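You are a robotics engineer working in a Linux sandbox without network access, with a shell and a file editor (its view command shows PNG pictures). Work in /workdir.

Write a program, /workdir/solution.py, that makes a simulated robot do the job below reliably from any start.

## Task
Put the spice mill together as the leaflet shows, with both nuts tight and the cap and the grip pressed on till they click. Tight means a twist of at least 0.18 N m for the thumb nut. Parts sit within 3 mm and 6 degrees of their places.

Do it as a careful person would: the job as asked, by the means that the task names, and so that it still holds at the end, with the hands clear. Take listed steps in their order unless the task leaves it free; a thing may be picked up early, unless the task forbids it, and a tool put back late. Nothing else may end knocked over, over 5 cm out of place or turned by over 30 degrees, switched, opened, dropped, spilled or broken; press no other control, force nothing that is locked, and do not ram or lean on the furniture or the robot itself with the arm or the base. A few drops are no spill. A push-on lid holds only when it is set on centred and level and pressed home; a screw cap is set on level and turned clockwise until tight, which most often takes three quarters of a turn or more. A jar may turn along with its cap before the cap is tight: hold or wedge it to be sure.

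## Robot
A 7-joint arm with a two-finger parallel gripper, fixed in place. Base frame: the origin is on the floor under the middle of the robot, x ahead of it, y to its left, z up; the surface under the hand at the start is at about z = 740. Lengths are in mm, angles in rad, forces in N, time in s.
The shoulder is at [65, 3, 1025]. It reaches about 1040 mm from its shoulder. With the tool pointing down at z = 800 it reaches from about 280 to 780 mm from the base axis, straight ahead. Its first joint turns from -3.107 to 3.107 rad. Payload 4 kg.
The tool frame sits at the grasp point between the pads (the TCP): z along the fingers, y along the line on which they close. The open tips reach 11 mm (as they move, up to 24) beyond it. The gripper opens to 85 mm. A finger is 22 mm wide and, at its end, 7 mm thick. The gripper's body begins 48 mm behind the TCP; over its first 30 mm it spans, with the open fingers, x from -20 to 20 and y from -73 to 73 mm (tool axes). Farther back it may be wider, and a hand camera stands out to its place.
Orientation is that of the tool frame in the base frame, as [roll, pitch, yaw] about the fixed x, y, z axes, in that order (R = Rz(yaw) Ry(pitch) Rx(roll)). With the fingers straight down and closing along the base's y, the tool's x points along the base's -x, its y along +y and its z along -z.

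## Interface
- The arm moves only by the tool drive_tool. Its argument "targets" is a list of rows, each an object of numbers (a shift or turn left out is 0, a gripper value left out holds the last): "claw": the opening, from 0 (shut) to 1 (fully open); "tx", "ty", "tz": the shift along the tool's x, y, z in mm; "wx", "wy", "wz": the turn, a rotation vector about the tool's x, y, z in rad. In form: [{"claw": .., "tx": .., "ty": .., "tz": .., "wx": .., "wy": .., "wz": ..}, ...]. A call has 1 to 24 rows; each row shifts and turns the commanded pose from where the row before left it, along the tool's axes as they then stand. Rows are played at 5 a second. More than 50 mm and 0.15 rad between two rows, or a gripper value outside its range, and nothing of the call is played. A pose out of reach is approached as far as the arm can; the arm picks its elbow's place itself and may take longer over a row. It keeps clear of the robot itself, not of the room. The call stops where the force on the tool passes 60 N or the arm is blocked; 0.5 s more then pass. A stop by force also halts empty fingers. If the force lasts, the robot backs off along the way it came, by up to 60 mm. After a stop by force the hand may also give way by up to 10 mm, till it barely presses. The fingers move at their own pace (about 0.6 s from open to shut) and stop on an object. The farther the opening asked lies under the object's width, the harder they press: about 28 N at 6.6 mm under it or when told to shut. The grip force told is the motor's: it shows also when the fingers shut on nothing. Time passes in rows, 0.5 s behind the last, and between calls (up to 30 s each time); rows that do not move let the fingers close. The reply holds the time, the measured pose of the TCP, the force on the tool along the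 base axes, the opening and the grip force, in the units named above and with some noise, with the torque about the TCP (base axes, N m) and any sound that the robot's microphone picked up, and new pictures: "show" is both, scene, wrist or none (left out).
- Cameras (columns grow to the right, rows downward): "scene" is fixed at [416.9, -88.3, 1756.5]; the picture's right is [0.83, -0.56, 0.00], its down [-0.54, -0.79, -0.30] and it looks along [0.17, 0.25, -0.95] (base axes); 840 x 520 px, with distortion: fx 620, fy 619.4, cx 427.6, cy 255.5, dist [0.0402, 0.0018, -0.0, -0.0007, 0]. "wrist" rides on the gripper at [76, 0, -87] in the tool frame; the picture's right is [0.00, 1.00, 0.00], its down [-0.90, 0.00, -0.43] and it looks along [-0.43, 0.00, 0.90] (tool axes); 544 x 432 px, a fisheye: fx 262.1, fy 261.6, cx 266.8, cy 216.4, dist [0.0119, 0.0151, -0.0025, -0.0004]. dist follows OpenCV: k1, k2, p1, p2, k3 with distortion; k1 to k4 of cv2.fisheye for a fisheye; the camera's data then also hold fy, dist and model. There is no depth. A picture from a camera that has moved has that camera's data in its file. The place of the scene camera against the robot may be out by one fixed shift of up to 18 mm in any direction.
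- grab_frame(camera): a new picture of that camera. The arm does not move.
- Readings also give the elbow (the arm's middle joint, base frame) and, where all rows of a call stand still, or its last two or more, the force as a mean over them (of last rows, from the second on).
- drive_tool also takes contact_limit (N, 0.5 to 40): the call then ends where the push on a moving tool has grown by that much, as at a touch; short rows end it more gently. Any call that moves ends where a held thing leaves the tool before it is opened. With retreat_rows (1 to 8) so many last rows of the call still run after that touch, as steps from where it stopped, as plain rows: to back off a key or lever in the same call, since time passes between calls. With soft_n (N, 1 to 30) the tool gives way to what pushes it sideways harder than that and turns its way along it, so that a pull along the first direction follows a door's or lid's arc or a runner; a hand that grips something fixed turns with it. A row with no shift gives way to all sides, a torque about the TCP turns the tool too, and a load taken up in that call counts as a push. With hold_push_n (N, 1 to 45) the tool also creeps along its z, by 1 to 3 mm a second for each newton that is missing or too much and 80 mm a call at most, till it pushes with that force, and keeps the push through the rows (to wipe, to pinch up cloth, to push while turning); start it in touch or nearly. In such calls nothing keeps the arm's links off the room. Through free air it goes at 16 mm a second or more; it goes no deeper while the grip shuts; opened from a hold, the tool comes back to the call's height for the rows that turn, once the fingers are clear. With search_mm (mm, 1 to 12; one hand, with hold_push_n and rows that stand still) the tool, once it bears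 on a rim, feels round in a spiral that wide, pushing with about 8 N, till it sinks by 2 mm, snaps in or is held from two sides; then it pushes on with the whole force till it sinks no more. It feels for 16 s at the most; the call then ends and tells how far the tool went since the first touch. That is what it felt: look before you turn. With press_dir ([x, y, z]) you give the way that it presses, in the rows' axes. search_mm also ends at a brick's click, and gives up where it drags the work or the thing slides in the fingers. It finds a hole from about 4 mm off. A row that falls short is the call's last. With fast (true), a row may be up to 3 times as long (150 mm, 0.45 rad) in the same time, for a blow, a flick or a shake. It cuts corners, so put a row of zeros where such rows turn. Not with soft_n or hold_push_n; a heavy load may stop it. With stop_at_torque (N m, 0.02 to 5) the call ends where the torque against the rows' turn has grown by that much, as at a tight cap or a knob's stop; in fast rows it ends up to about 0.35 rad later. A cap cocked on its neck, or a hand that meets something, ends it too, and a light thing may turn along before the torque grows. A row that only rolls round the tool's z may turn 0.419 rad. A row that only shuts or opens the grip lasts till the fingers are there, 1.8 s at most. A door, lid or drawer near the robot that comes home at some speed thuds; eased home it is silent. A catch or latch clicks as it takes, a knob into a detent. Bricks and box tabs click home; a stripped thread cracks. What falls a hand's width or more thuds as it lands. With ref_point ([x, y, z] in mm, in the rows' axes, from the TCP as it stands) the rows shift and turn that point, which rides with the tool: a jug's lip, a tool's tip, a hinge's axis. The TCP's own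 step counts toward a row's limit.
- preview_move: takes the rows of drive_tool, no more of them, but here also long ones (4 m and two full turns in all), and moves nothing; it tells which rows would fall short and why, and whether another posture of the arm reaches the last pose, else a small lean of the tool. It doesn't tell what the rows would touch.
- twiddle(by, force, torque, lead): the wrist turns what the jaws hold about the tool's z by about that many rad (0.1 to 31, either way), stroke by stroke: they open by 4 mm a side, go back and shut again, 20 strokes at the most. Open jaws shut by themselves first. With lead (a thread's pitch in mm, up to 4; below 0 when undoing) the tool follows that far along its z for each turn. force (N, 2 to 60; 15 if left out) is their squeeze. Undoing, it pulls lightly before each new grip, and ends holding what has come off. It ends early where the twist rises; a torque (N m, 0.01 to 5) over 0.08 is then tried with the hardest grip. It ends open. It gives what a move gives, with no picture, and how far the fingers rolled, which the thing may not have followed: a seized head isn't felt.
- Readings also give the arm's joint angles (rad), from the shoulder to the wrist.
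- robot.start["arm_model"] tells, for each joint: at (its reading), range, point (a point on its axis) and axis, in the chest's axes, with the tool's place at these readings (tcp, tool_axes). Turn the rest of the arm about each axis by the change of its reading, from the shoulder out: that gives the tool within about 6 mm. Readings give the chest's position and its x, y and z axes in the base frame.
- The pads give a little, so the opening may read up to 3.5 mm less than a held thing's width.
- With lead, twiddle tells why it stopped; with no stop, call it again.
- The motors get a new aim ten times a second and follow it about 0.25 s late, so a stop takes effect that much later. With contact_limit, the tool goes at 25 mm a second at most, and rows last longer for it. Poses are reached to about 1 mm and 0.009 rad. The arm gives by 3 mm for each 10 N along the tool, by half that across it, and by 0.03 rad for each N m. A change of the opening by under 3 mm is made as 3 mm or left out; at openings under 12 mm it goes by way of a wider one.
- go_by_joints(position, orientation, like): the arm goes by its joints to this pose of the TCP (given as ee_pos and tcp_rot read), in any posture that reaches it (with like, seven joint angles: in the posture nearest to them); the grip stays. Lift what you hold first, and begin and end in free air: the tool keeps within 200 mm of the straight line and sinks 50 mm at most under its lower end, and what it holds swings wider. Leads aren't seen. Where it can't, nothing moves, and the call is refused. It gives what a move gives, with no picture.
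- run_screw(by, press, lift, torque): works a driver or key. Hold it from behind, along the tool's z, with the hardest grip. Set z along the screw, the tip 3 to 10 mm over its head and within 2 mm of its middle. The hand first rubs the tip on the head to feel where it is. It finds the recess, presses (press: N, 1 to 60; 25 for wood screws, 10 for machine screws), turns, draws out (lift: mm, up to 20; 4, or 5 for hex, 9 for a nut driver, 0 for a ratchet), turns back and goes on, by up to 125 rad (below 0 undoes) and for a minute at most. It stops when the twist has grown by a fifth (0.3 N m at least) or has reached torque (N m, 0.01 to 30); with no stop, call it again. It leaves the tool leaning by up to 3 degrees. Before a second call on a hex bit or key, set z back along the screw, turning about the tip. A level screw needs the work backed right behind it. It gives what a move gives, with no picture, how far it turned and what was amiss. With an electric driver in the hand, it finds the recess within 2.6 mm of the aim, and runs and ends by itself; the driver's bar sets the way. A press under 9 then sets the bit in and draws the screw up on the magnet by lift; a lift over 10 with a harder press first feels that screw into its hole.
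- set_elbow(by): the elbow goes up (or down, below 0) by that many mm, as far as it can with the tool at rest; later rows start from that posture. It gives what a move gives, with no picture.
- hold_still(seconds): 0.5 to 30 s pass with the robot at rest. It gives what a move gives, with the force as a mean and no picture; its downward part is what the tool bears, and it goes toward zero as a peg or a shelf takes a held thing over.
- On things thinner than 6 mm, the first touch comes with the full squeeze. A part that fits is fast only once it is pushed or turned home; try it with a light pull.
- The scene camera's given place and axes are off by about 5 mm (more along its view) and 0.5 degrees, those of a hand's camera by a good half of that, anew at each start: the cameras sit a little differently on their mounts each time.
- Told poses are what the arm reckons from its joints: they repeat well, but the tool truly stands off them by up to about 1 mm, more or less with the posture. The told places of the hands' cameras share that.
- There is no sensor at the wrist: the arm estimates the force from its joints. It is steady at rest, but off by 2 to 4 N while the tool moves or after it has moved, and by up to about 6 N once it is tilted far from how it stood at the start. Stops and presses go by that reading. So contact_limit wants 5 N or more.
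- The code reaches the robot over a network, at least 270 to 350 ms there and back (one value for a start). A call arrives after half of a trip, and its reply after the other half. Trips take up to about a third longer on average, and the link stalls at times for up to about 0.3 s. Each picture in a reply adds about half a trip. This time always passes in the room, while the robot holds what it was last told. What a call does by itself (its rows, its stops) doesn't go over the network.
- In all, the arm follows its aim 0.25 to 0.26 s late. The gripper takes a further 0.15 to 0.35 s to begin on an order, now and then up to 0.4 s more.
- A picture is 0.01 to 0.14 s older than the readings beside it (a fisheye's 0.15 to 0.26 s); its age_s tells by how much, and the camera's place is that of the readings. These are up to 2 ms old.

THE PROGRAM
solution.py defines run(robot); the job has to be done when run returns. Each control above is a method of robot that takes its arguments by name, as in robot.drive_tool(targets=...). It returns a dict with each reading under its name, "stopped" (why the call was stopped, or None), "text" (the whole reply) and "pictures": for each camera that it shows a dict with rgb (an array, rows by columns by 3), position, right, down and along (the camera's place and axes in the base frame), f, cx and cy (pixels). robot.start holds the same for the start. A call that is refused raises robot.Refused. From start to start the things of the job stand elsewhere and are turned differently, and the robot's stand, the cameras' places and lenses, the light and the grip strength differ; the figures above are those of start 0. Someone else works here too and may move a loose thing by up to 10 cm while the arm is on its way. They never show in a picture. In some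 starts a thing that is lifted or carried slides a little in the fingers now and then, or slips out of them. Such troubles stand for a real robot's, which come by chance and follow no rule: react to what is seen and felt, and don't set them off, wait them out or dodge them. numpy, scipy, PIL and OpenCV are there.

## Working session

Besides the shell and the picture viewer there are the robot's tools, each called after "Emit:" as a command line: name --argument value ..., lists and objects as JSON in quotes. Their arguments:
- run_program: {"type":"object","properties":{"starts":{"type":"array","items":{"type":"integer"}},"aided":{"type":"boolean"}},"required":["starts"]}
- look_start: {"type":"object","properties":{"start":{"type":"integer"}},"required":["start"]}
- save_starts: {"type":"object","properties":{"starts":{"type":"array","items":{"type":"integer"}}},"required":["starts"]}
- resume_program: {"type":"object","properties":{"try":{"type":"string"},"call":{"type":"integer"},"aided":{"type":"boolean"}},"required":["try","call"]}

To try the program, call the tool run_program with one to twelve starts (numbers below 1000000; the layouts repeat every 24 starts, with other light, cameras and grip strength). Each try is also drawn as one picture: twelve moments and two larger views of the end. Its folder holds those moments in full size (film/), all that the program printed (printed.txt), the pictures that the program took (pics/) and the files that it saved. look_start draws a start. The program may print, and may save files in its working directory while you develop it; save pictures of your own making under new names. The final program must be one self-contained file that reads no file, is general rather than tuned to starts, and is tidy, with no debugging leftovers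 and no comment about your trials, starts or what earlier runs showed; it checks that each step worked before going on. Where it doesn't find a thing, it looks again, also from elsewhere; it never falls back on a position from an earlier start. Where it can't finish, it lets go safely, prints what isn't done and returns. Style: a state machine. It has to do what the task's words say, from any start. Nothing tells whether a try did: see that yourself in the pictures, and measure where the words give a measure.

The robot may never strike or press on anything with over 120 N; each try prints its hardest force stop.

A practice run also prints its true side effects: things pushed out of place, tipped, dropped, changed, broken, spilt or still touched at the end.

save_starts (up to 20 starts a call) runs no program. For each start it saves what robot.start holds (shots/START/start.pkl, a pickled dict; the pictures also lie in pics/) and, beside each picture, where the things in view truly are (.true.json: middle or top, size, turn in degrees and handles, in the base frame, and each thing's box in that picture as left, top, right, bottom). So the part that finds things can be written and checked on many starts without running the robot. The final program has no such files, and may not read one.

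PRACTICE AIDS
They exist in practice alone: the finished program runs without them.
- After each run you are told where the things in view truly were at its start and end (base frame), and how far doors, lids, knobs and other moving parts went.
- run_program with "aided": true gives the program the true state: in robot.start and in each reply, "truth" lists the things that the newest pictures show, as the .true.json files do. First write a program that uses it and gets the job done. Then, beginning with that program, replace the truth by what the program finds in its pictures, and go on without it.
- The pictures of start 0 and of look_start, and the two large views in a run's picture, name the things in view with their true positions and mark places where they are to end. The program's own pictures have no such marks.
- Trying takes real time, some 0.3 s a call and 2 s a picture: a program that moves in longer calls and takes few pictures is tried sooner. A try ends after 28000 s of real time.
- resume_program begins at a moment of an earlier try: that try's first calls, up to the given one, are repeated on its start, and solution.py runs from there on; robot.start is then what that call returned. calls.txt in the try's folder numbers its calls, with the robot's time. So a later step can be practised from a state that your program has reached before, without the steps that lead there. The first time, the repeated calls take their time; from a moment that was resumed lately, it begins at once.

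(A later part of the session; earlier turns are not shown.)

```bash
cd /workdir/dev && wc -l geo0.py parts.py sight.py arm.py bench.py job.py && cat job.py
```

```text
  298 geo0.py
  124 parts.py
  352 sight.py
  171 arm.py
  200 bench.py
  750 job.py
 1895 total


# ---------------------------------------------------------------- the job

# A step of the leaflet: the part, its seat on the body, the length of its straight way in, how far above the seat
# it stops until it is screwed or pressed home, the part that guides it, and the point of that part which it meets.
Step = collections.namedtuple('Step', 'name kind seat way_in proud guide mouth', defaults=(0, 'body', None))
SPINDLE_TIP = (0, 0, 112)
CAP_TOP = 182.7
STEPS = [
    Step('body', 'body', None, 0),
    Step('spice catcher', 'drawer', (0, -3, 13.8), 52),
    Step('deck', 'deck', (0, 0, 69.8), 34),
    Step('grinding ring', 'ring', (0, 0, 71.8), 10, 0, 'deck', (0, 0, 12)),
    Step('spindle', 'spindle', (0, 0, 56), 36),
    Step('hopper', 'hopper', (0, 0, 91.8), 85, 0, 'spindle', SPINDLE_TIP),
    Step('first thumb nut', 'nut', (-STUD, 0, 95.7), 8, 6),
    Step('second thumb nut', 'nut', (STUD, 0, 95.7), 8, 6),
    Step('hopper cover', 'cover', (0, 0, 135.8), 41, 0, 'spindle', SPINDLE_TIP),
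    Step('red collar', 'collar', (0, 0, 145.8), 31, 0, 'spindle', SPINDLE_TIP),
    Step('crank arm', 'arm', (0, 0, 155.8), 21, 0, 'spindle', SPINDLE_TIP),
    Step('spindle cap', 'cap', (0, 0, 165.7), 11, 3, 'spindle', SPINDLE_TIP),
    Step('crank grip', 'grip', (CRANK, 0, 165.7), 13, 6, 'arm', (CRANK, 0, 19)),
]
SEARCH_ORDER = ['body', 'deck', 'hopper', 'drawer', 'ring', 'cover', 'arm', 'spindle', 'grip', 'nut', 'collar', 'cap']
STEEPEST = {'body': 0.0, 'nut': 0.0, 'cap': 0.31, 'grip': 0.31, 'spindle': 0.9}
# How a part is pushed in: the force, how far past its seat the tool aims, and how short of the seat is near enough.
PUSHES = {'drawer': (7, 0, 1.5), 'nut': (7, 3, 6), 'cap': (9, 3.5, 2), 'grip': (7, 0, 2)}
# A nut that is held wider than this is held on the crests of its knurl, and would roll off them.
KNURL_CRESTS, KNURL_PITCH = 24.8, math.pi / 6
# How far beside the stud a nut is set, try by try, until it takes the thread.
NUDGES = [(0, 0, 0), (0, -0.8, 0), (0, 0.8, 0), (-0.8, 0, 0), (0.8, 0, 0)]
SURE = 0.38
MOST_SETBACKS, MOST_PICKS = 6, 9


class State(enum.Enum):
    ORIENT = enum.auto()
    SURVEY = enum.auto()
    CALIBRATE = enum.auto()
    LOCATE = enum.auto()
    EXAMINE = enum.auto()
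    PICK = enum.auto()
    SET_DOWN = enum.auto()
    AIM = enum.auto()
    INSERT = enum.auto()
    THREAD = enum.auto()
    SCREW = enum.auto()
    PRESS = enum.auto()
    PINCH = enum.auto()
    CHECK = enum.auto()
    RECOVER = enum.auto()
    GIVE_UP = enum.auto()
    FINISH = enum.auto()
    DONE = enum.auto()


FASTENING = {'cap': State.PRESS, 'grip': State.PINCH}


class Job:
    """The state machine. Each state is the method of the same name, which returns the next state."""

    def __init__(self, robot):
        self.robot, self.arm, self.bench = robot, Arm(robot), Bench()
        self.state, self.failed, self.calibrated = State.ORIENT, None, False
        self.setbacks, self.picks, self.misses = (collections.Counter() for _ in range(3))
        self.last_seen, self.origin = None, None
        self.part, self.plan, self.held, self.staging = None, None, None, False
        self.place, self.seat, self.views, self.square = None, None, [], 0.0
        self.tight = False

    def run(self):
        while self.state is not State.DONE:
            trace(self)
            try:
                self.state = getattr(self, self.state.name.lower())()
            except (Setback, self.robot.Refused) as setback:
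                print(f'{self.step.name}: {setback}')
                trace('SETBACK', setback)
                self.setbacks[self.step] += 1
                self.state, self.failed = State.RECOVER, self.state

    # ------------------------------------------------------------ what is known

    @property
    def step(self):
        return STEPS[min(len(self.bench.mill), len(STEPS) - 1)]

    @property
    def body(self):
        return self.bench.mill[0].pose

    @property
    def way(self):
        """The direction in which the step's part goes in."""
        return self.body.R[:, 1] if self.step.kind == 'drawer' else -UP

    @property
    def lift(self):
        """How high the step's part is raised off the table; the spindle stands in a socket."""
        return 38 if self.step.kind == 'spindle' else 28

    @property
    def clicked(self):
        """Whether the step's part has snapped on; the cap pops when it comes off again."""
        heard = self.arm.heard
        return heard['snap'] > (0 if self.step.kind == 'grip' else heard['pop'])

    def missing(self):
        wanted = collections.Counter(step.kind for step in STEPS)
        wanted.subtract(t.kind for t in self.bench.things())
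        return [kind for kind in SEARCH_ORDER for _ in range(wanted[kind])]

    def load(self, tool=None):
        return Thing(self.step.kind, (tool or self.arm.pose) @ self.held)

    def holding(self):
        return self.held is not None and self.arm.reading['opening'] > self.plan.grasp.hold.width - 5

    def insist_on_load(self):
        if not self.holding():
            raise Setback('it has slipped out of the fingers')

    # ------------------------------------------------------------ moving about

    def travel(self, goal, **options):
        """Go to a pose over whatever stands in between; a load is kept as low as it can be."""
        arm, bench = self.arm, self.bench
        points = bench.points()
        bulks = [(hand_shape(85 if self.held is None else arm.opening), Pose())]
        if self.held is not None:
            shape = SHAPES[self.step.kind]
            bulks.append((Boxes(shape.lo, shape.hi), self.held))

        def raised(pose, z):
            return arm.drawn_in(pose.shifted(UP * (z - pose.p[2])))

        def clear_height(pose, lowest):
            return next((z for z in lowest + np.arange(0, 300, 12)
                         if all(bench.room(bulk, raised(pose, z) @ place, points) > 11 for bulk, place in bulks)),
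                        lowest + 300)

        line = [arm.aim] + arm.path([arm.aim, raised(goal, arm.aim.p[2])], 22)
        ends = arm.aim.p[2], goal.p[2]
        z = np.array([clear_height(pose, max(ends) if self.held is None else min(ends)) for pose in line])
        z[0], z[-1] = max(z[0], ends[0]), max(z[-1], ends[1])
        z = np.max([z, np.r_[z[1:], z[-1]], np.r_[z[0], z[:-1]]], axis=0)
        z = np.minimum(np.maximum.accumulate(z), np.maximum.accumulate(z[::-1])[::-1])
        if self.held is None:
            line, z = [line[0], line[-1]], [z.max()] * 2
        corners = [arm.aim] + [raised(pose, height) for pose, height in zip(line, z)] + [goal]
        arm.run([arm.drawn_in(pose) for pose in arm.path(corners, 45 if self.held is None else 25)], **options)

    def look_from(self, pose, opening=None):
        self.travel(pose, opening=opening, still=2, show='wrist')
        return self.arm.view()

    def vantage(self, target, distances, towards, roll=0.0):
        """A picture of a target from the first of the given distances and leans that is in reach and has room."""
        arm, points = self.arm, self.bench.points()
        poses = [arm.viewpoint(target, distance, np.cross(toward, UP), roll) for distance in distances for toward in towards]
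        clear = (p for p in poses if arm.reaches(p) and self.bench.room(hand_shape(85), p, points) > 19)
        pose = next(clear, None)
        return pose and self.look_from(pose, 85 if self.held is None else None)

    def overview(self, place):
        """A picture from well above a place on the table."""
        arm = self.arm
        out = level(arm.azimuth(place))
        target = np.array([*place[:2], TABLE]) - 70 * out
        return (self.vantage(target, (285, 320, 360), [lean * out for lean in (0.44, 0.2, 0.0, 0.6)])
                or self.look_from(arm.drawn_in(arm.viewpoint(target, 380, np.zeros(3), 0.0)), 85))

    def release(self):
        """Let go of the part and draw the hand back for a picture."""
        arm = self.arm
        self.part, self.held = self.load(), None
        self.bench.loose.insert(0, self.part)
        arm.grip(self.plan.opening)
        arm.go(backed_off(arm.aim, 45), step=15, still=2, show='wrist')

    def depth_in_mill(self, part):
        """How far a part has to be drawn back along its way in to be clear of the mill."""
        if self.place is None:
            return 0.0
        off = part.pose.p - (self.body @ self.place).p
        return max(off @ self.way + self.step.way_in + 8, 0.0) * (np.linalg.norm(np.cross(off, self.way)) < 15)

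    def withdraw(self):
        arm, depth = self.arm, self.depth_in_mill(self.load())
        if depth:
            arm.follow(arm.path([arm.aim, arm.aim.shifted(-self.way * depth)], 5))

    def put_back(self):
        """Change the plan to laying the part where it came from."""
        self.plan, self.staging = self.plan._replace(goal=self.origin), True
        return State.SET_DOWN

    # ------------------------------------------------------------ states

    def orient(self):
        """Find the trays in the scene camera's picture and take an elbow-up posture between them."""
        arm, bench = self.arm, self.bench
        picture = self.robot.start['pictures']['scene']
        for aside in (0.0, -0.9, 0.9, 0.0):
            view, blank = View(picture), Bench()
            for kind in ('teal tray', 'blue tray'):
                tray_ = blank.search(view, kind, rests(kind), arm.shoulder, 880)
                if tray_ and tray_.match > max(0.15, bench.trays[kind].match if kind in bench.trays else 0):
                    bench.trays[kind] = tray_
            found = len(bench.trays) == 2
            azimuth = arm.azimuth(bench.frame.p) if found else aside
            home = arm.posed(arm.shoulder + 400 * level(azimuth) - 20 * UP, np.zeros(3), 0.0)
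            arm.call('go_by_joints', position=home.p.tolist(), like=[azimuth, 0.3, 0.0, 1.7, 0.0, 1.1, 0.0],
                     orientation=Rotation.from_matrix(home.R).as_euler('xyz').tolist())
            trace('trays', [(t.pose.p, t.match) for t in bench.trays.values()])
            if found:
                return State.SURVEY
            picture = self.robot.grab_frame(camera='scene')['pictures']['scene']
        raise Setback('the trays are not in sight')

    def survey(self):
        """Look over the table until every part that is still loose has been seen."""
        bench = self.bench
        teal, blue = bench.trays['teal tray'], bench.trays['blue tray']
        further = list(bench.frame([[x, y, 0] for x in (-250, -20) for y in (-480, -240, 0, 240, 480)]))
        if self.calibrated:
            further.sort(key=lambda p: np.linalg.norm(p - self.last_seen))
            rounds = [[p] for p in [self.last_seen] + further]
        else:
            further.sort(key=lambda p: np.linalg.norm(p - blue.pose.p))
            rounds = [[teal.pose.p, bench.frame.p, blue.pose.p]] + [[p] for p in further[1:]]
        for number, spots in enumerate(rounds):
            views = [self.overview(p) for p in spots]
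            self.views += views * (not self.calibrated)
            if len(views) > 1:
                for tray_, view in ((teal, views[0]), (blue, views[2])):
                    bench.trays[tray_.kind] = bench.search(view, tray_.kind, rests(tray_.kind), tray_.middle, 80) or tray_
            for kind in self.missing():
                ways = rests(kind) if self.calibrated else rests(kind)[:2 if kind == 'grip' else 1]
                fits = [bench.search(view, kind, ways, view.place.p, 280) for view in views]
                best = max(filter(None, fits), key=lambda t: t.match, default=None)
                trace('search', kind, best and (best.middle, best.match, best.pose.tilt))
                if best and best.match > (0.28 if self.calibrated and kind == self.step.kind else SURE):
                    bench.loose.append(best)
            wanted = [kind for kind in self.missing() if kind == self.step.kind or number < 3]
            if not wanted:
                return State.LOCATE if self.calibrated else State.CALIBRATE
        raise Setback('it is nowhere in sight')

    def calibrate(self):
        """Look at the body from all sides, to tell its front from its back and to place the camera on its mount."""
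        arm, bench = self.arm, self.bench
        body = next(t for t in bench.loose if t.kind == 'body')
        others, target = bench.things(but=body), body.pose((0, 0, 55))
        out = level(arm.azimuth(target))
        side = np.cross(UP, out)
        inward = body.pose.R[:, 1] * math.copysign(1, body.pose.R[:, 1] @ out)
        round_trip = [(-2.2, -0.3 * out), (-1.2, 0.3 * side), (0.0, 0.45 * out), (1.2, -0.3 * side), (2.2, 0.15 * out),
                      (np.clip(wrap(heading(-inward) - heading(out)), -2.1, 2.1), 0.25 * inward)]
        views = [self.vantage(target, (195, 220, 250), [toward + extra * out for extra in (0, 0.15, 0.3, 0.5)], roll)
                 for roll, toward in sorted(round_trip, key=lambda stop: stop[0])]
        views = [view for view in views if view]
        arm.mount, found = fit_mount(views, body.at(upright([*body.pose.p[:2], TABLE], body.pose.yaw)), others)
        if not faces_right_way(views, found):
            arm.mount, found = fit_mount(views, found.at(found.pose.turned(UP * math.pi)), others)
        trace('mount', len(views), arm.mount.p, turn_of(arm.mount.R) * 1000, found.pose.p, math.degrees(found.pose.yaw), found.match)
        if found.match < SURE:
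            bench.loose = others
            raise Setback('it is not where it was seen')
        for view in self.views:
            view.place = view.told @ arm.mount

        def refit(thing, floor):
            thing = resting(thing.kind, thing.pose.R, thing.middle, floor)
            view = min(self.views, key=lambda v: np.linalg.norm(v.place.p - thing.middle))
            better = spot(view, [thing], 8, keep=1)[0]
            return better if better.match > 0.25 else thing

        bench.trays = {kind: refit(t, TABLE) for kind, t in bench.trays.items()}
        bench.loose = [found] + [refit(t, bench.floor_at(t.middle)) for t in others]
        trace('bench', [(t.kind, t.middle, round(t.match, 2)) for t in [*bench.trays.values(), *bench.loose]])
        self.calibrated, self.views = True, []
        return State.LOCATE

    def workplaces(self, body):
        """Free places for the body within easy reach, its front towards the robot; the best first."""
        arm, bench = self.arm, self.bench
        footprint = Boxes([(-95, -55, 0), (-60, -135, 0)], [(95, 55, 200), (60, -55, 200)])
        rims = np.vstack([t.pose(t.shape.edge_points) for t in bench.trays.values()])
        parts = np.vstack([t.points for t in bench.things(but=body)])
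        places = []
        for x, y, askew in itertools.product(range(-280, -60, 15), range(-120, 121, 15), (0, -0.3, 0.3)):
            p = bench.frame((x, y, 0))
< truncated lines 304-475 >
...y stands and move the parts on it along; if it has been moved, find it again."""
        bench = self.bench

        def shifted(old, new):
            return [t.at(new.pose @ old.pose.inv() @ t.pose) for t in bench.mill]

        def refit(mill):
            return fit([view], mill[0], (3, 3, 0.2, 0.001, 0.001, 0.03), mill[1:] + list(hiders))

        found = refit(bench.mill)
        trace('mill', found.pose.p, found.pose.p - self.body.p, math.degrees(found.pose.yaw - self.body.yaw), found.match)
        if found.match < 0.45:
            top = bench.mill[2 if len(bench.mill) > 2 else 0]
            seeds = [t for x, y in itertools.product(range(-100, 101, 50), repeat=2)
                     for t in headings(view, top.at(top.pose.shifted((x, y, 0))), 0.8)]
            found = max([found] + [refit(shifted(top, t)) for t in spot(view, seeds, 30, hiders)], key=lambda t: t.match)
            trace('mill again', found.pose.p, found.match)
        if found.match < 0.3:
            raise Setback('the mill cannot be made out')
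        moved = np.linalg.norm(found.points - bench.mill[0].points, axis=1).max()
        bench.mill = shifted(bench.mill[0], found)
        return moved

    def set_down(self):
        """Put the part on the table: the body where the work is done, any other part to take it up anew."""
        arm, bench, kind = self.arm, self.bench, self.step.kind
        goal = self.plan.goal
        self.see_load(self.look_from(goal.shifted(UP * self.lift) @ self.held.inv()))
        tool = goal @ self.held.inv()
        arm.go(tool.shifted(UP * 12), step=10, still=1)
        short = arm.feel(tool.shifted(-UP * 6), 8 if kind != 'body' else 12, 1.2, enough=8)
        trace('down', short, arm.reading['ft_force'])
        self.release()
        placed = self.part
        placed.pose = resting(kind, goal.R, placed.middle, bench.floor_at(placed.middle)).pose
        if kind != 'body':
            return State.LOCATE
        bench.forget(placed)
        found = spot(arm.view(), [placed], 10, bench.things())[0]
        trace('body', found.pose.p, found.pose.p - placed.pose.p, found.match)
        if found.match < SURE:
            raise Setback('it is not where it was put')
        bench.mill.append(found)
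        return State.LOCATE

    def aim(self):
        """Bring the part beside its seat and measure both in one picture."""
        bench, step = self.bench, self.step
        aside = UP * 12 if step.kind == 'drawer' else self.body.R[:, 1] * -50
        hover = (self.body @ self.place).shifted(aside - self.way * (step.way_in + 12))
        view = self.look_from(hover @ self.held.inv())
        self.see_load(view)
        if self.see_mill(view, self.load(view.tool)) > 8:
            raise Setback('the mill has been moved')
        if step.kind == 'nut' and (self.held.tilt < math.pi - 0.06 or np.linalg.norm(self.held.p[:2]) > 2.5):
            return self.put_back()
        self.seat = self.body @ self.place
        if step.guide != 'body':
            index = next(k for k, t in enumerate(bench.mill) if t.kind == step.guide)
            guide = bench.mill[index]
            slack = (0.4, 0.4, 0.3, 0.015, 0.015, 0.01) if step.guide == 'spindle' else (1, 1, 0.3, 0.005, 0.005, 0.05)
            found = fit([view], guide, slack, bench.things(but=guide) + [self.load(view.tool)], pivot=guide.pose.p)
            offset = (found.pose(step.mouth) - self.seat.p) * (1, 1, 0)
            trace('guide', self.body.inv()(found.pose(step.mouth)), math.degrees(found.pose.yaw - self.body.yaw), found.match)
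            if found.match > 0.25:
                bench.mill[index] = found
                self.seat = self.seat.shifted(offset)
        return State.INSERT

    def insert(self):
        """Bring the part to the mouth of its way in, push it in and let go."""
        arm, step, way = self.arm, self.step, self.way
        aside = UP * (step.kind == 'drawer') + self.body.R @ NUDGES[self.misses[step] % len(NUDGES)]
        tool = self.seat.shifted(aside - way * step.proud) @ self.held.inv()
        left = step.way_in - step.proud
        if arm.feel(tool.shifted(-way * (left + 12)), 9, 10) > 8 or not arm.approach(tool, way, (left + 7, left + 2)):
            raise Setback('something is in its way')
        if step.kind in ('hopper', 'spindle'):
            arm.approach(tool, way, (15,))
        self.push_in(tool)
        if step.kind == 'nut':
            return State.THREAD
        if step.kind == 'arm':
            self.turn_crank()
        if step.kind == 'grip' and arm.heard['pop']:
            self.push_in(arm.aim.shifted(way * 7))
        self.release()
        return FASTENING.get(step.kind, State.CHECK)

    def push_in(self, tool):
        """Feel along the way in until the tool is at a pose; where the part bears on a rim, feel round for the hole."""
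        arm, way, left = self.arm, self.way, math.inf
        force, beyond, enough = PUSHES.get(self.step.kind, (9, 3.5, 3.5))
        for tries in itertools.count():
            before, left = left, arm.feel(tool.shifted(way * beyond), force, 2.0, beyond + enough) - beyond
            trace('in', left, self.body.inv()(self.load().pose.p), arm.reading['ft_force'], arm.reading['stopped'])
            self.insist_on_load()
            if left < enough:
                return
            if tries == 3 or before - left < 1.5:
                raise Setback('it does not go in')
            self.feel_round()
            tool = arm.aim.shifted(way * ((tool.p - arm.aim.p) @ way))
            if (tool.p - arm.aim.p) @ way < enough:
                return

    def feel_round(self):
        arm = self.arm
        arm.call('drive_tool', targets=[STILL] * 3, hold_push_n=7, search_mm=4, press_dir=(arm.aim.R.T @ self.way).tolist())
        trace('search', arm.reading['text'][arm.reading['text'].find('the tool went'):], self.body.inv()(self.load().pose.p))

    def turn_crank(self):
        """Turn the arm to where the leaflet shows it, and a little beyond first, for the play on the square."""
        arm, hub = self.arm, self.load().pose.p
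        off = wrap(self.body.yaw - self.load().pose.yaw)
        if abs(off) > 0.03:
            start = arm.aim.shifted(UP * 0.5)
            angles = np.r_[np.linspace(0, off + math.copysign(0.14, off), 12), off]
            arm.run([start.turned(UP * a, hub) for a in angles], still=1)
        self.seat = upright(self.seat.p, self.body.yaw)

    def thread(self):
        """Turn the nut on by the wrist, and make sure by a light pull that it has taken the thread."""
        arm = self.arm
        arm.call('drive_tool', targets=[{'wz': 0.25}] * 4, hold_push_n=6, ref_point=self.held.p.tolist())
        height = arm.pose.p[2]
        for rise in [6.0] + [1.5] * 6:
            arm.go(arm.aim.shifted(UP * rise), step=1.6, still=3)
            trace('pull', arm.reading['mean force'], arm.pose.p[2] - height)
            self.insist_on_load()
            if arm.reading['mean force'][2] < -5.5:
                arm.go(arm.aim.shifted(-UP * 2.5))
                return State.SCREW
            if arm.pose.p[2] > height + 2.5:
                break
        arm.go(arm.aim.shifted(UP * 10), step=5, still=2)
        arm.aim = arm.pose
        self.misses[self.step] += 1
        if self.misses[self.step] % len(NUDGES) == 0:
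            raise Setback('it does not take the thread')
        return State.AIM

    def screw(self):
        """Run the nut down its stud until the twist is well above what counts as tight."""
        arm, self.tight = self.arm, False
        for _ in range(6):
            arm.call('twiddle', by=31, force=15, torque=0.3, lead=1.0)
            trace('twiddle', arm.reading['text'][arm.reading['text'].find('fingers rolled'):], self.body.inv()(self.load().pose.p))
            if arm.reading['stopped']:
                self.tight = 'torque' in arm.reading['stopped']
                break
        self.release()
        return State.CHECK

    def press(self):
        """Press the cap down with the shut fingertips until it clicks."""
        arm = self.arm
        cap = next(t for t in self.bench.mill + [Thing('cap', self.seat)] if t.kind == 'cap')
        top = self.body((0, 0, CAP_TOP)) * UP + cap.pose.p * (1, 1, 0)
        tool = arm.posed(top + UP * tip_reach(0), np.zeros(3), arm.lean_and_roll(arm.aim)[1])
        self.travel(tool.shifted(UP * 40))
        arm.go(tool.shifted(UP * 20), opening=0, still=5)
        if not arm.approach(tool, -UP, (12,)):
            raise Setback('something is in the way of the fingers')
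        short = arm.feel(tool.shifted(-UP * 4), 7, 1.5, 20) - 4
        trace('touch', short, arm.reading['ft_force'], arm.heard)
        for force in (20, 30, 40):
            if not self.clicked:
                arm.call('drive_tool', targets=[STILL] * 10, hold_push_n=force)
                trace('press', force, arm.pose.p - tool.p, arm.reading['mean force'], arm.heard)
        arm.go(arm.aim.shifted(UP * 25), step=6, still=2)
        arm.aim = arm.pose
        arm.go(tool.shifted(UP * 35), opening=60, still=4, show='wrist')
        return State.FINISH if cap in self.bench.mill else State.CHECK

    def pinch(self):
        """Squeeze the grip onto the crank from the side, since a push from above would lever the cap off."""
        arm, bench, opening = self.arm, self.bench, 70
        middle, points = self.seat((0, 0, 11.5)), bench.points()
        headings_ = [level(arm.azimuth(middle) + side * a) for a in (0.8, 1.0, 0.6, 1.2, 0.4) for side in (1, -1)]
        tools = [Pose(middle - 10 * z, np.array([np.cross(y, z), y, z]).T) for z in headings_ for y in (UP, -UP)]
        tools = [tool for tool in tools if abs(arm.lean_and_roll(tool)[1]) < math.pi / 2
                 and all(arm.reaches(p) and bench.room(hand_shape(opening), p, points) > 5
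                         for p in (tool, backed_off(tool, 35), backed_off(tool, 70)))]
        if not tools:
            raise Setback('there is no room to pinch it')
        tool = tools[0]
        self.travel(backed_off(tool, 70), opening=opening, still=2, show='wrist')
        trace('side', arm.lean_and_roll(tool), arm.reading['joint angles'], arm.reading['elbow'], turn_of(arm.pose.R @ tool.R.T))
        if not arm.approach(tool, tool.R[:, 2], (35, 8, 0)):
            raise Setback('something is in the way of the fingers')
        for squeezed in (52, 0):
            arm.grip(squeezed)
        arm.run([], still=3, show='both')
        trace('pinched', arm.reading['opening'], arm.reading['grip_force'], arm.reading['ft_force'], arm.pose.p - tool.p, arm.heard)
        arm.grip(opening)
        arm.go(backed_off(tool, 45), step=12, still=2, show='wrist')
        return State.CHECK

    def check(self):
        """See whether the part sits in its place, sticks on its way there, or is gone."""
        bench, step = self.bench, self.step
        seated = Thing(step.kind, self.seat)
        view = None
        if step.kind == 'drawer':
            view = self.vantage(seated.pose((0, -35, 20)), (180, 210, 240), [a * self.way for a in (0.85, 0.7)])
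        if step.kind == 'grip':
            view = self.vantage(seated.middle, (170, 200, 240), [a * self.body.R[:, 1] for a in (0, 0.2)])
        view = view or self.arm.view()
        bench.forget(self.part)
        before = self.body
        self.see_mill(view, seated)
        if np.linalg.norm(self.body.p - before.p) > 3:
            self.seat = self.body @ before.inv() @ self.seat
        fits = [fit([view], seated.at(self.seat.shifted(-self.way * out)), (0.8, 0.8, 0.8, 0.03, 0.03, 0.03), bench.mill)
                for out in np.arange(0, step.way_in + 4, 3)]
        found = max(fits, key=lambda t: t.match + 0.05 * (t is fits[0]))
        trace('check', self.body.inv()(found.pose.p), math.degrees(found.pose.tilt), math.degrees(found.pose.yaw - self.body.yaw), found.match, [t.match for t in fits[:6]])
        fast = {'nut': self.tight, 'cap': self.clicked, 'grip': self.clicked}.get(step.kind, True)
        if step.proud and fast and (found.match < 0.45 or step.kind != 'nut'):
            found = seated
        elif found.match < 0.3:
            self.last_seen = self.seat.p
            raise Setback('it is not on the mill')
        out = (self.seat.p - found.pose.p) @ self.way
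        if not fast or out > (4 if step.kind == 'arm' else 3) or found.pose.tilt > 0.11:
            self.part = found
            bench.loose.insert(0, found)
            raise Setback('it is not home')
        bench.mill.append(found)
        cap_is_off = step.kind == 'grip' and self.arm.heard['pop']
        self.place, self.tight, self.arm.heard = None, False, collections.Counter()
        return State.PRESS if cap_is_off else State.LOCATE if len(bench.mill) < len(STEPS) else State.FINISH

    def recover(self):
        """Draw back from whatever went wrong and choose where to go on."""
        arm, bench, step = self.arm, self.bench, self.step
        arm.follow([], still=2, show='both')
        if self.holding():
            self.withdraw()
        else:
            if self.held is not None:
                self.last_seen, self.held = arm.pose.p, None
            if self.plan and arm.opening < self.plan.opening:
                arm.grip(self.plan.opening)
            arm.follow(arm.path([arm.aim, arm.drawn_in(backed_off(arm.aim, 40))], 10), still=1)
            arm.aim = arm.pose
        if self.setbacks[step] > MOST_SETBACKS:
            return State.GIVE_UP
        if self.holding():
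            if self.staging:
                return State.SET_DOWN
            return self.put_back() if self.setbacks[step] % 2 == 0 and step.kind != 'spindle' else State.AIM
        if len(bench.mill) == len(STEPS):
            return State.PRESS if self.failed is State.PRESS else State.FINISH
        if self.failed in (State.INSERT, State.THREAD, State.SCREW, State.PRESS, State.PINCH):
            return State.CHECK
        if self.failed is State.CHECK and self.part in bench.loose:
            return FASTENING.get(step.kind, State.PICK)
        return State.ORIENT if len(bench.trays) < 2 else State.LOCATE if self.calibrated else State.SURVEY

    def give_up(self):
        """Put down what is held, and tell what is not done."""
        arm = self.arm
        try:
            if self.holding():
                self.put_back()
                self.set_down()
        except (Setback, self.robot.Refused):
            if self.holding():
                arm.follow(arm.path([arm.aim, arm.aim.shifted(-UP * 250)], 11), contact_limit=8)
            arm.grip(self.plan.opening)
        arm.follow(arm.path([arm.aim, arm.drawn_in(arm.aim.shifted(UP * 60))]))
        print('Not done:', ', '.join(step.name for step in STEPS[len(self.bench.mill):]) or 'spindle cap')
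        return State.DONE

    def finish(self):
        """Take the hand well clear and look the mill over."""
        view = self.overview(self.body.p)
        return State.DONE


def run(robot):
    Job(robot).run()
```

```bash
cd /workdir/dev && cat bench.py && cat t18.py && cat mk.py
```

```text
# ---------------------------------------------------------------- the table

TABLE = 740.0


class Bench:
    """What is known to stand on the table: the trays, the loose parts, and the mill from its body up."""

    def __init__(self):
        self.trays, self.loose, self.mill = {}, [], []
        self.false_leads = []

    def things(self, but=None):
        return [t for t in self.loose + self.mill if t is not but]

    def forget(self, thing):
        self.loose = [t for t in self.loose if t is not thing]

    def points(self, but=None):
        rims = [t.pose(t.shape.edge_points) for t in self.trays.values()]
        return np.vstack(rims + [t.points for t in self.things(but)])

    @property
    def frame(self):
        """Midway between the trays, with x pointing away from the robot."""
        a, b = (t.pose.p for t in self.trays.values())
        ahead = np.cross(a - b, UP)
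        return upright([*(a + b)[:2] / 2, TABLE], heading(ahead * (ahead @ a)))

    def floor_at(self, P):
        P = np.asarray(P, float)[..., :2]
        on_tray = [np.all(abs((P - t.pose.p[:2]) @ t.pose.R[:2, :2]) < t.shape.hi[:2], axis=-1)
                   for t in self.trays.values()]
        return TABLE + TRAY_FLOOR * np.any(on_tray, axis=0)

    def covers(self, P):
        """Whether points lie over the part of the table that is worked on, in front of the leaflet."""
        if len(self.trays) < 2:
            return (P[..., 0] > 0) & (np.linalg.norm(P[..., :2], axis=-1) > 350)
        x, y, _ = np.moveaxis(self.frame.inv()(P), -1, 0)
        return (x > -420) & (x < 150) & (abs(y) < 620)

    def grid(self, centre, radius, size):
        steps = spread(-radius, radius, size)
        P = np.array([[centre[0] + x, centre[1] + y, 0] for x in steps for y in steps if math.hypot(x, y) < radius])
        P[:, 2] = self.floor_at(P)
        return P[self.covers(P)]

    def room(self, bulk, pose, points):
        """How far a bulk at a pose stays from the points, the table and the leaflet, up to 20 mm."""
        corners = pose(bulk.corners)
        x, _, z = self.frame.inv()(corners).T
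        return min(bulk.gap(pose.inv()(points)), (corners[:, 2] - self.floor_at(corners)).min(),
                   (160 + 0.6 * z - x).min())

    def search(self, view, kind, ways, centre, radius):
        """The best of the sightings, or None."""
        return likeliest([view], self.sightings(view, kind, ways, centre, radius), self.things())

    def sightings(self, view, kind, ways, centre, radius):
        """Fits in a picture of a kind of thing that rests near a centre and is not known yet."""
        shape, others = SHAPES[kind], self.things()
        size = 80 if np.ptp([shape.lo, shape.hi], axis=0)[:2].max() > 90 else 40
        paint = 'brown' if kind == 'body' else collections.Counter(shape.skin_paints).most_common(1)[0][0]
        probes = np.array([[x, y, shape.middle[2]] for x in spread(-0.6, 0.6, 0.05) * size
                           for y in spread(-0.6, 0.6, 0.05) * size])
        cells = self.grid(centre, radius, size)
        cells = [cell for cell in cells[view.shows(cells)]
                 if (1.2 * size) ** 2 * sample(view.paints[paint], view.pixels(cell + probes)).mean()
                 > min(0.1 * shape.radius ** 2, 0.3 * size ** 2)]
        fits = []
        for R in ways:
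            seeds = [t for cell in cells for t in headings(view, resting(kind, R, cell, cell[2]))]
            rough = (t for _, t in sorted((slide(view, t, 0.6 * size) for t in seeds), key=lambda s: -s[0]))
            rough = (t for t in rough if self.covers(t.middle) and share_shown(view, t, others) > 0.4)
            seeds = [resting(kind, t.pose.R, t.middle, self.floor_at(t.middle)) for t in itertools.islice(rough, 40)]
            fits += [t for t in spot(view, seeds, 8, others, keep=4) if not any(t.overlaps(o) for o in others)]
        for thing in fits:
            thing.match *= ramp(share_shown(view, thing, others), 0.3, 0.7) * paint_match(view, thing, others)
        return [t for t in fits if all(np.linalg.norm(t.middle - p) > 12 for p in self.false_leads)]


# ---------------------------------------------------------------- grasps

# Where the pads meet a part: the point midway between them, the width there, half the height that they can
# touch, how far below the point the tips go, the direction in which they close (None: any across its axis)
# and how far out of level that may be.
Hold = collections.namedtuple('Hold', 'point width band depth across banks', defaults=(None, (0.0,)))
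X, Y = np.eye(3)[:2]
BANKS = (0.0, -0.1, 0.1, -0.2, 0.2, -0.3, 0.3)
LEANS = (0.0, *(s * a for a in (0.08, 0.15, 0.22, 0.3, 0.4, 0.55, 0.7, 0.85, 1.0) for s in (-1, 1)))
HOLDS = {
    'body': [Hold((0, 0, 54), 58, 14, 14, Y)],
    'drawer': [Hold((0, -41.5, 19.8), 17.5, 5, 15, X)],
    'deck': [Hold((x, 0, 6), 64, 6, 4.6, X) for x in (-49.9, 49.9)],
    'ring': [Hold((0, 0, 15), 54, 5, 3.6)],
    'spindle': [Hold((0, 0, 66), 9.8, 12, 11)],
    'hopper': [Hold((0, 0, 35), 57.9, 9, 13)],
    'nut': [Hold((0, 0, 9.5), 25.3, 5, 7)],
    'cover': [Hold((0, 0, 4), 58, 4, 2.6)],
    'collar': [Hold((0, 0, 4.85), 23.8, 4.85, 3.45)],
    'arm': [Hold((0, 0, 4.85), 21.8, 4.85, 3.45, Y)],
    'cap': [Hold((0, 0, 6.5), 17.9, 6.5, 4.5)],
    'grip': [Hold((0, 0, 23.6), 28, 6, 14)],
}
# Holds that are good only for moving a part to a free spot.
SPARE_HOLDS = {
    'drawer': [Hold((x, 0, 24), 50.3, 10, 10, Y) for x in (-26, 26)],
    'deck': [Hold((0, 0, 6), 58.2, 6, 4.6, Y)],
    'arm': [Hold((36, 0, 4.45), 11.5, 4.45, 3, Y, BANKS)],
}
TIP_ROOM = 1.4

# A grasp: the tool's pose, the part's pose in the tool once the fingers have closed, and the hold.
Grasp = collections.namedtuple('Grasp', 'tool held hold')
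Plan = collections.namedtuple('Plan', 'grasp opening goal')


def backed_off(tool, by):
    return tool.shifted(-by * tool.R[:, 2])


def alike(kind, pose):
    """The poses in which a part looks the same as in this one."""
    repeats = REPEATS.get(kind, 24)
    return [pose @ upright((0, 0, 0), 2 * math.pi * k / repeats) for k in range(repeats)]


def grasps(part, hold, floor):
    """The ways to close the fingers on a part's hold with their tips above the floor and the part's own foot."""
    point, axis, tip = part.pose(hold.point), part.pose.R[:, 2], tip_reach(hold.width)
    if hold.across is not None:
        closings = [side * part.pose.R @ hold.across for side in (-1, 1)]
    elif abs(axis[2]) > 0.8:
        closings = [part.pose.R @ level(a) for a in np.arange(24) * math.pi / 12]
    else:
        closings = [side * unit(np.cross(UP, axis)) for side in (-1, 1)]
    corners = np.array([[x, y, tip] for x in (-11, 11) for y in (-hold.width / 2 - 3, hold.width / 2 + 3)])
    band = point + np.outer(spread(-hold.band, hold.band, 0.5), axis)
    for y, lean, bank in itertools.product([y for y in closings if abs(y[2]) < 0.4], LEANS, hold.banks):
        z = turn(y * lean) @ unit(y * y[2] - UP)
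        square = Pose(point + z * (hold.depth - tip), np.array([np.cross(y, z), y, z]).T)
        if z @ axis < -0.3:
            sunk = -hold.depth - ((square(corners) - point) @ axis).min() - 3 * (axis[2] < 0.8)
            square = square.shifted(axis * max(sunk, 0))
        tool = square.turned(square.R[:, 0] * bank, point)
        rise = UP * max(floor + TIP_ROOM - tool(corners)[:, 2].min(), 0)
        square, tool = square.shifted(rise), tool.shifted(rise)
        x, _, depth = square.inv()(band).T
        if np.count_nonzero((abs(x) < 10) & (depth < tip - 0.7)) >= 6:
            yield Grasp(tool, square.inv() @ part.pose, hold), abs(lean) + 1.5 * abs(bank)


def plan_move(arm, bench, part, goals, steepest, holds):
    """The handiest grasp by which a part can be set at one of the goals, with the tool leaning `steepest` at most."""
    others = bench.points(but=part)
    everything = np.vstack([others, part.points])
    present_roll = arm.lean_and_roll(arm.aim)[1]

    def fits(tool):
        return all(arm.reaches(pose) for pose in (tool, backed_off(tool, 55), tool.shifted(UP * 20)))

    def crowding(room):
        return 0.03 * max(12 - room, 0) if room > 0.8 else math.inf

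    def room_for(tool, opening, points):
        hand = hand_shape(round(opening))
        return min(hand.gap(tool.inv()(points)), bench.room(hand, tool, points[:0]) * 8)

    def best_goal(grasp, opening):
        options = []
        for goal in goals:
            tool = goal @ grasp.held.inv()
            lean, roll = arm.lean_and_roll(tool)
            if np.linalg.norm(lean) <= steepest and abs(tool.R[2, 1]) < 0.06 and fits(tool):
                room = min(room_for(tool, o, others) for o in (grasp.hold.width, opening))
                options.append((crowding(room) + 0.12 * abs(roll) + 0.3 * np.linalg.norm(lean), goal))
        return min(options, key=lambda o: o[0], default=(math.inf, None))

    queue = []
    for hold in holds:
        for grasp, awkwardness in grasps(part, hold, bench.floor_at(part.pose(hold.point))):
            roll = arm.lean_and_roll(grasp.tool)[1]
            queue.append((awkwardness + 0.1 * abs(roll) + 0.02 * abs(roll - present_roll), len(queue), grasp, None))
    heapq.heapify(queue)
    while queue:
        cost, index, grasp, opening = heapq.heappop(queue)
        if opening:
            price, goal = best_goal(grasp, opening)
            if price < math.inf:
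                return Plan(grasp, opening, goal)
        elif fits(grasp.tool):
            closed = room_for(grasp.tool, grasp.hold.width, others)
            price, opening = min((crowding(min(closed, room_for(grasp.tool, o, everything))) + extra, o)
                                 for o, extra in ((grasp.hold.width + 18, 0), (grasp.hold.width + 9, 0.05)))
            if price < math.inf:
                heapq.heappush(queue, (cost + price, index, grasp, opening))
    return None
from lib import *
from lib import _dec
def trace(*a): pass
import lib; lib.trace=trace
r=Run('017_start10'); ks=[k for k in r.states if k[1]=='PICK']; print(ks)
def mk(r,k):
    st=_dec(r.states[k]); j=Job.__new__(Job); vars(j).update(st['job']); j.arm=Arm.__new__(Arm); vars(j.arm).update(st['arm']); j.bench=Bench(); vars(j.bench).update(st['bench']); return j
j=mk(r,ks[2]); p=j.part; print(p.middle,p.pose.tilt,p.pose.yaw,[(t.kind,t.middle) for t in j.bench.loose if t.kind in('nut','ring','spindle')])
t=time.time(); pl,st=j.choose_plan(p); print(st,pl.grasp.hold,pl.goal.p,time.time()-t)
for g,a in list(grasps(p,HOLDS['drawer'][0],744.6))[:4]: print(a,j.arm.reaches(g.tool),hand_shape(26).gap(g.tool.inv()(j.bench.points(but=p))),hand_shape(26).gap(g.tool.inv()(p.points)))
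import sys,pickle,base64,glob,re
src=''.join(open(f).read() for f in ('geo0.py','parts.py','sight.py','arm.py','bench.py','job.py'))
if sys.argv[1:2]==['final']:
    src=''.join(l for l in src.splitlines(True) if not l.lstrip().startswith('trace('))
else:
    res=''
    if len(sys.argv)>2 and sys.argv[1]!='exp':
        S=pickle.load(open(glob.glob('../runs/%s*/states.pkl'%sys.argv[1])[0],'rb'))[0]
        keys=[k for k in S if k[0]==int(sys.argv[2]) and (len(sys.argv)<4 or k[1]==sys.argv[3])]; print(keys)
        res=base64.b64encode(pickle.dumps((keys[0][0],S[keys[0]]))).decode()
    src+='\nRESUME=%r\n'%res+open('devtail.py').read()
if sys.argv[1:2]==['exp']: src+=open(sys.argv[2]).read()
open('../solution.py','w').write(src)
```

```bash
cd /workdir/dev && sed -n 296,480p job.py
```

```text
            radius = np.linalg.norm((p - arm.shoulder)[:2])
            places.append((abs(radius - 500) + 0.3 * abs(y) + 150 * abs(askew),
                           upright(p, arm.azimuth(p) - math.pi / 2 + askew)))
        free = ([pose] for _, pose in sorted(places, key=lambda place: place[0])
                if footprint.gap(pose.inv()(rims)) > 15 and footprint.gap(pose.inv()(parts), 40) > 35)
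        return itertools.islice(free, 40)

    def staging_spots(self, part):
        """A few free spots near a part where it can be put down and taken up again."""
        bench = self.bench
        points = bench.points(but=part)[:, :2]
        spots = []
        for p in sorted(bench.grid(part.middle, 450, 25), key=lambda p: np.linalg.norm(p - part.middle)):
            x, y, _ = bench.frame.inv()(p)
            if (420 < np.linalg.norm((p - self.arm.shoulder)[:2]) < 620 and x > -310 and abs(y) < 400
                    and all(np.linalg.norm(p - q) > 90 for q in spots)
                    and np.linalg.norm(points - p[:2], axis=1).min() > part.shape.radius + 35):
                spots.append(p)
        return spots[:4]

    def staging_poses(self, part):
        """For each free spot the poses in which a part can stand there; then those in which it can lie more handily."""
        kind, standing, lying = part.kind, [], []
        for p in self.staging_spots(part):
            yaws = part.pose.yaw + np.arange(24) * math.pi / 12
            standing.append([resting(kind, turn(UP * yaw), p, p[2]).pose for yaw in yaws])
            R = part.pose.R if part.pose.tilt < 2.4 else turn([0, math.pi / 2, 0])
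            turns = [turn(UP * (self.arm.azimuth(p) + a - heading(R[:, 2]))) @ R for a in (-2.0, 2.0)]
            lying.append([pose for R in turns for pose in alike(kind, resting(kind, R, p, p[2]).pose)])
        return standing * (kind != 'spindle') + lying * (part.pose.tilt > 0.6)

    def choose_plan(self, part):
        """Plan to take a part straight to its seat, else to stand it up nearer, else to lay it down more handily."""
        kind = part.kind
        yaws = (self.square, self.square - math.copysign(math.pi / 2, self.square)) if kind == 'arm' else (0,)
        for yaw in yaws * (kind != 'body'):
            seats = alike(kind, self.body @ upright(self.step.seat, yaw))
            plan = plan_move(self.arm, self.bench, part, seats, STEEPEST.get(kind, 0.6) + 0.02, HOLDS[kind])
            if plan:
                return plan, False
        for goals in self.workplaces(part) if kind == 'body' else self.staging_poses(part):
            holds = HOLDS[kind] + SPARE_HOLDS.get(kind, [])
            plan = plan_move(self.arm, self.bench, part, goals, 0.6 if kind == 'body' else 0.75, holds)
            if plan:
                return plan, True
        raise Setback('there is no way to take it')

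    def locate(self):
        """Find the step's part exactly, from just above where the fingers will take it."""
        bench = self.bench
        part = next((t for t in bench.loose if t.kind == self.step.kind), None)
        if part is None:
            return State.SURVEY
        if part.kind == 'arm':
            self.read_square()
        if self.setbacks[self.step]:
            return State.EXAMINE
        self.last_seen = part.middle
        for _ in range(3):
            self.plan, self.staging = self.choose_plan(part)
            view = self.look_from(backed_off(self.plan.grasp.tool, 55), 85)
            bench.forget(part)
            found = spot(view, [part] + headings(view, part, 0.3), 12, bench.things())[0]
            if 0.6 < found.pose.tilt < 2.5:
                found = fit([view], found, (20, 20, 0.8, 0.1, 0.1, 0.5), bench.things())
            elif part.kind == 'spindle':
                found.pose = upright(found.pose.p, bench.trays['teal tray'].pose.yaw)
            trace('close', found.middle, found.middle - part.middle, math.degrees(found.pose.yaw), math.degrees(found.pose.tilt), found.match)
            if found.match < 0.45:
                raise Setback('it is not clearly where it was')
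            bench.loose.insert(0, found)
            if np.linalg.norm(found.middle - part.middle) < 6:
                self.part = found
                return State.PICK
            part = found
        raise Setback('it does not stay in one place')

    def examine(self):
        """Look from three sides at a part that has fallen or been moved, and may lie askew on something."""
        bench = self.bench
        part = next(t for t in bench.loose if t.kind == self.step.kind)
        out, near = level(self.arm.azimuth(part.middle)), 150 + 0.5 * part.shape.radius
        views = [self.vantage(part.middle, (near, near + 30, near + 70), [a * out for a in leans], roll)
                 for roll, leans in ((-1.5, (0, 0.25, 0.5, 0.8)), (0, (0, 0.2, 0.7, 0.9)), (1.5, (0, 0.25, 0.5, 0.8)))]
        views = [view for view in views if view] or [self.overview(part.middle)]
        bench.forget(part)
        guesses = [[part] + bench.sightings(view, part.kind, rests(part.kind), part.middle, 45) for view in views]
        found = fit_askew(views, guesses, bench.things())
        trace('examined', len(views), found.middle, found.middle - part.middle, math.degrees(found.pose.yaw), math.degrees(found.pose.tilt), found.match)
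        if found.match * ramp(np.mean([paint_match(view, found, bench.things()) for view in views]), 0, 0.5) < SURE:
            bench.false_leads.append(part.middle)
            raise Setback('it is not where it seemed to be')
        self.part, self.last_seen = found, found.middle
        bench.loose.insert(0, found)
        return State.PICK

    def pick(self):
        arm, bench, part = self.arm, self.bench, self.part
        self.picks[self.step] += 1
        if self.picks[self.step] > MOST_PICKS:
            return State.GIVE_UP
        self.plan, self.staging = self.choose_plan(part)
        grasp, opening, _ = self.plan
        trace('grasp', grasp.tool.p, arm.lean_and_roll(grasp.tool), opening, self.staging, arm.lean_and_roll(self.plan.goal @ grasp.held.inv()))
        self.travel(backed_off(grasp.tool, 45), opening=opening, still=1)
        if not arm.approach(grasp.tool, grasp.tool.R[:, 2], (8, 0)):
            raise Setback('something is in the way of the fingers')
        bench.forget(part)
        arm.grip(0)
        if part.kind == 'nut' and abs(part.pose.R[2, 2]) > 0.9 and arm.reading['opening'] > KNURL_CRESTS:
            arm.grip(opening)
            turned = grasp.tool.turned(UP * KNURL_PITCH / 2, part.middle)
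            arm.go(arm.aim.turned(UP * KNURL_PITCH / 2, part.middle), still=1)
            arm.grip(0)
            grasp = grasp._replace(tool=turned)
        error = grasp.tool.R.T @ (grasp.tool.p - arm.pose.p) * (1, 0, 1)
        trace('closed', error, arm.reading['opening'], arm.reading['grip_force'], arm.reading['ft_force'])
        if not -5 < arm.reading['opening'] - grasp.hold.width < 2.5:
            raise Setback('the fingers did not close on it')
        self.held, bench.false_leads = grasp.held.shifted(error), []
        if self.depth_in_mill(part):
            if part.kind == 'nut':
                return State.SCREW
            self.withdraw()
        else:
            self.origin = part.pose
            arm.go(arm.drawn_in(arm.aim.shifted(UP * self.lift)), step=10, still=7 * (part.kind == 'body'))
        if self.staging:
            return State.SET_DOWN
        self.place = self.body.inv() @ self.plan.goal
        return State.AIM

    def see_load(self, view):
        """Measure how the part sits in the fingers. A small round part rides up a little as they squeeze it; a part
        that has slid has gone downwards or tipped."""
        self.insist_on_load()
        expected, y = self.load(view.tool), view.tool.R[:, 1]
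        pinch = view.tool((0, 0, tip_reach(self.arm.opening) - self.plan.grasp.hold.depth))
        down = unit(y * y[2] - UP)
        axes = np.array([np.cross(y, down), y, down]).T

        def trial(sunk, tipped, aside=0.0):
            return expected.at(expected.pose.turned(y * tipped, pinch).shifted(axes @ (aside, 0, sunk)))

        def merit(seed, slack):
            found = fit([view], seed, slack, axes=axes, pivot=pinch)
            sideways, _, sunk = ((found.pose @ expected.pose.inv())(pinch) - pinch) @ axes
            return found.match - min(0.03 * sideways ** 2, 0.12) - 0.03 * (not -2.8 < sunk < 0.6), found

        risen, play = ((0,), (1.0, 0.8, 0.12)) if self.step.kind in REPEATS else ((-0.6, -2), (0.5, 0.8, 1.2))
        seeds = [trial(sunk, 0) for sunk in (*risen, 1.5, 3, 5, 7.5)] + [trial(0, 0, aside) for aside in (-1.6, 1.6)]
        trials = [merit(seed, (*play, 0.008, 0.012, 0.008)) for seed in seeds]
        if max(score for score, _ in trials) < 0.45:
            seeds = [trial(sunk, tipped) for sunk in (0, 3, 6, 9, 13) for tipped in np.arange(-7, 8) * 0.08]
            seeds = sorted(seeds, key=lambda t: -slide(view, t, 2)[0])[:6]
            trials += [(score - 0.05, t) for score, t in (merit(t, (2, 0.6, 1, 0.02, 0.08, 0.02)) for t in seeds)]
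        found = max(trials, key=lambda t: t[0])[1]
        trace('load', view.tool.R.T @ (found.middle - expected.middle), view.tool.R.T @ turn_of(found.pose.R @ expected.pose.R.T), found.match, [s for s, _ in trials[:7]])
        if found.match < 0.25:
            raise Setback('it cannot be made out in the fingers')
        self.held = view.tool.inv() @ found.pose

    def read_square(self):
        """Look straight down on the spindle to see how its square is turned."""
        R = self.arm.posed(self.body.p, np.zeros(3), 0.0).R
        view = self.look_from(Pose(self.body((0, 0, 235)) - R @ LENS, R), 85)
        collar = fit([view], self.bench.mill[-1], (2, 2, 0.1, 0.001, 0.001, 0.001), reaches=(10, 6, 3, 2))
        self.square = wrap(square_heading(view, collar.pose((0, 0, 17))) - self.body.yaw, math.pi / 2)
        trace('square', math.degrees(self.square), collar.match)

    def see_mill(self, view, *hiders):
        """Measure where the body stands and move the parts on it along; if it has been moved, find it again."""
        bench = self.bench

        def shifted(old, new):
            return [t.at(new.pose @ old.pose.inv() @ t.pose) for t in bench.mill]

        def refit(mill):
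            return fit([view], mill[0], (3, 3, 0.2, 0.001, 0.001, 0.03), mill[1:] + list(hiders))

        found = refit(bench.mill)
        trace('mill', found.pose.p, found.pose.p - self.body.p, math.degrees(found.pose.yaw - self.body.yaw), found.match)
        if found.match < 0.45:
            top = bench.mill[2 if len(bench.mill) > 2 else 0]
            seeds = [t for x, y in itertools.product(range(-100, 101, 50), repeat=2)
```

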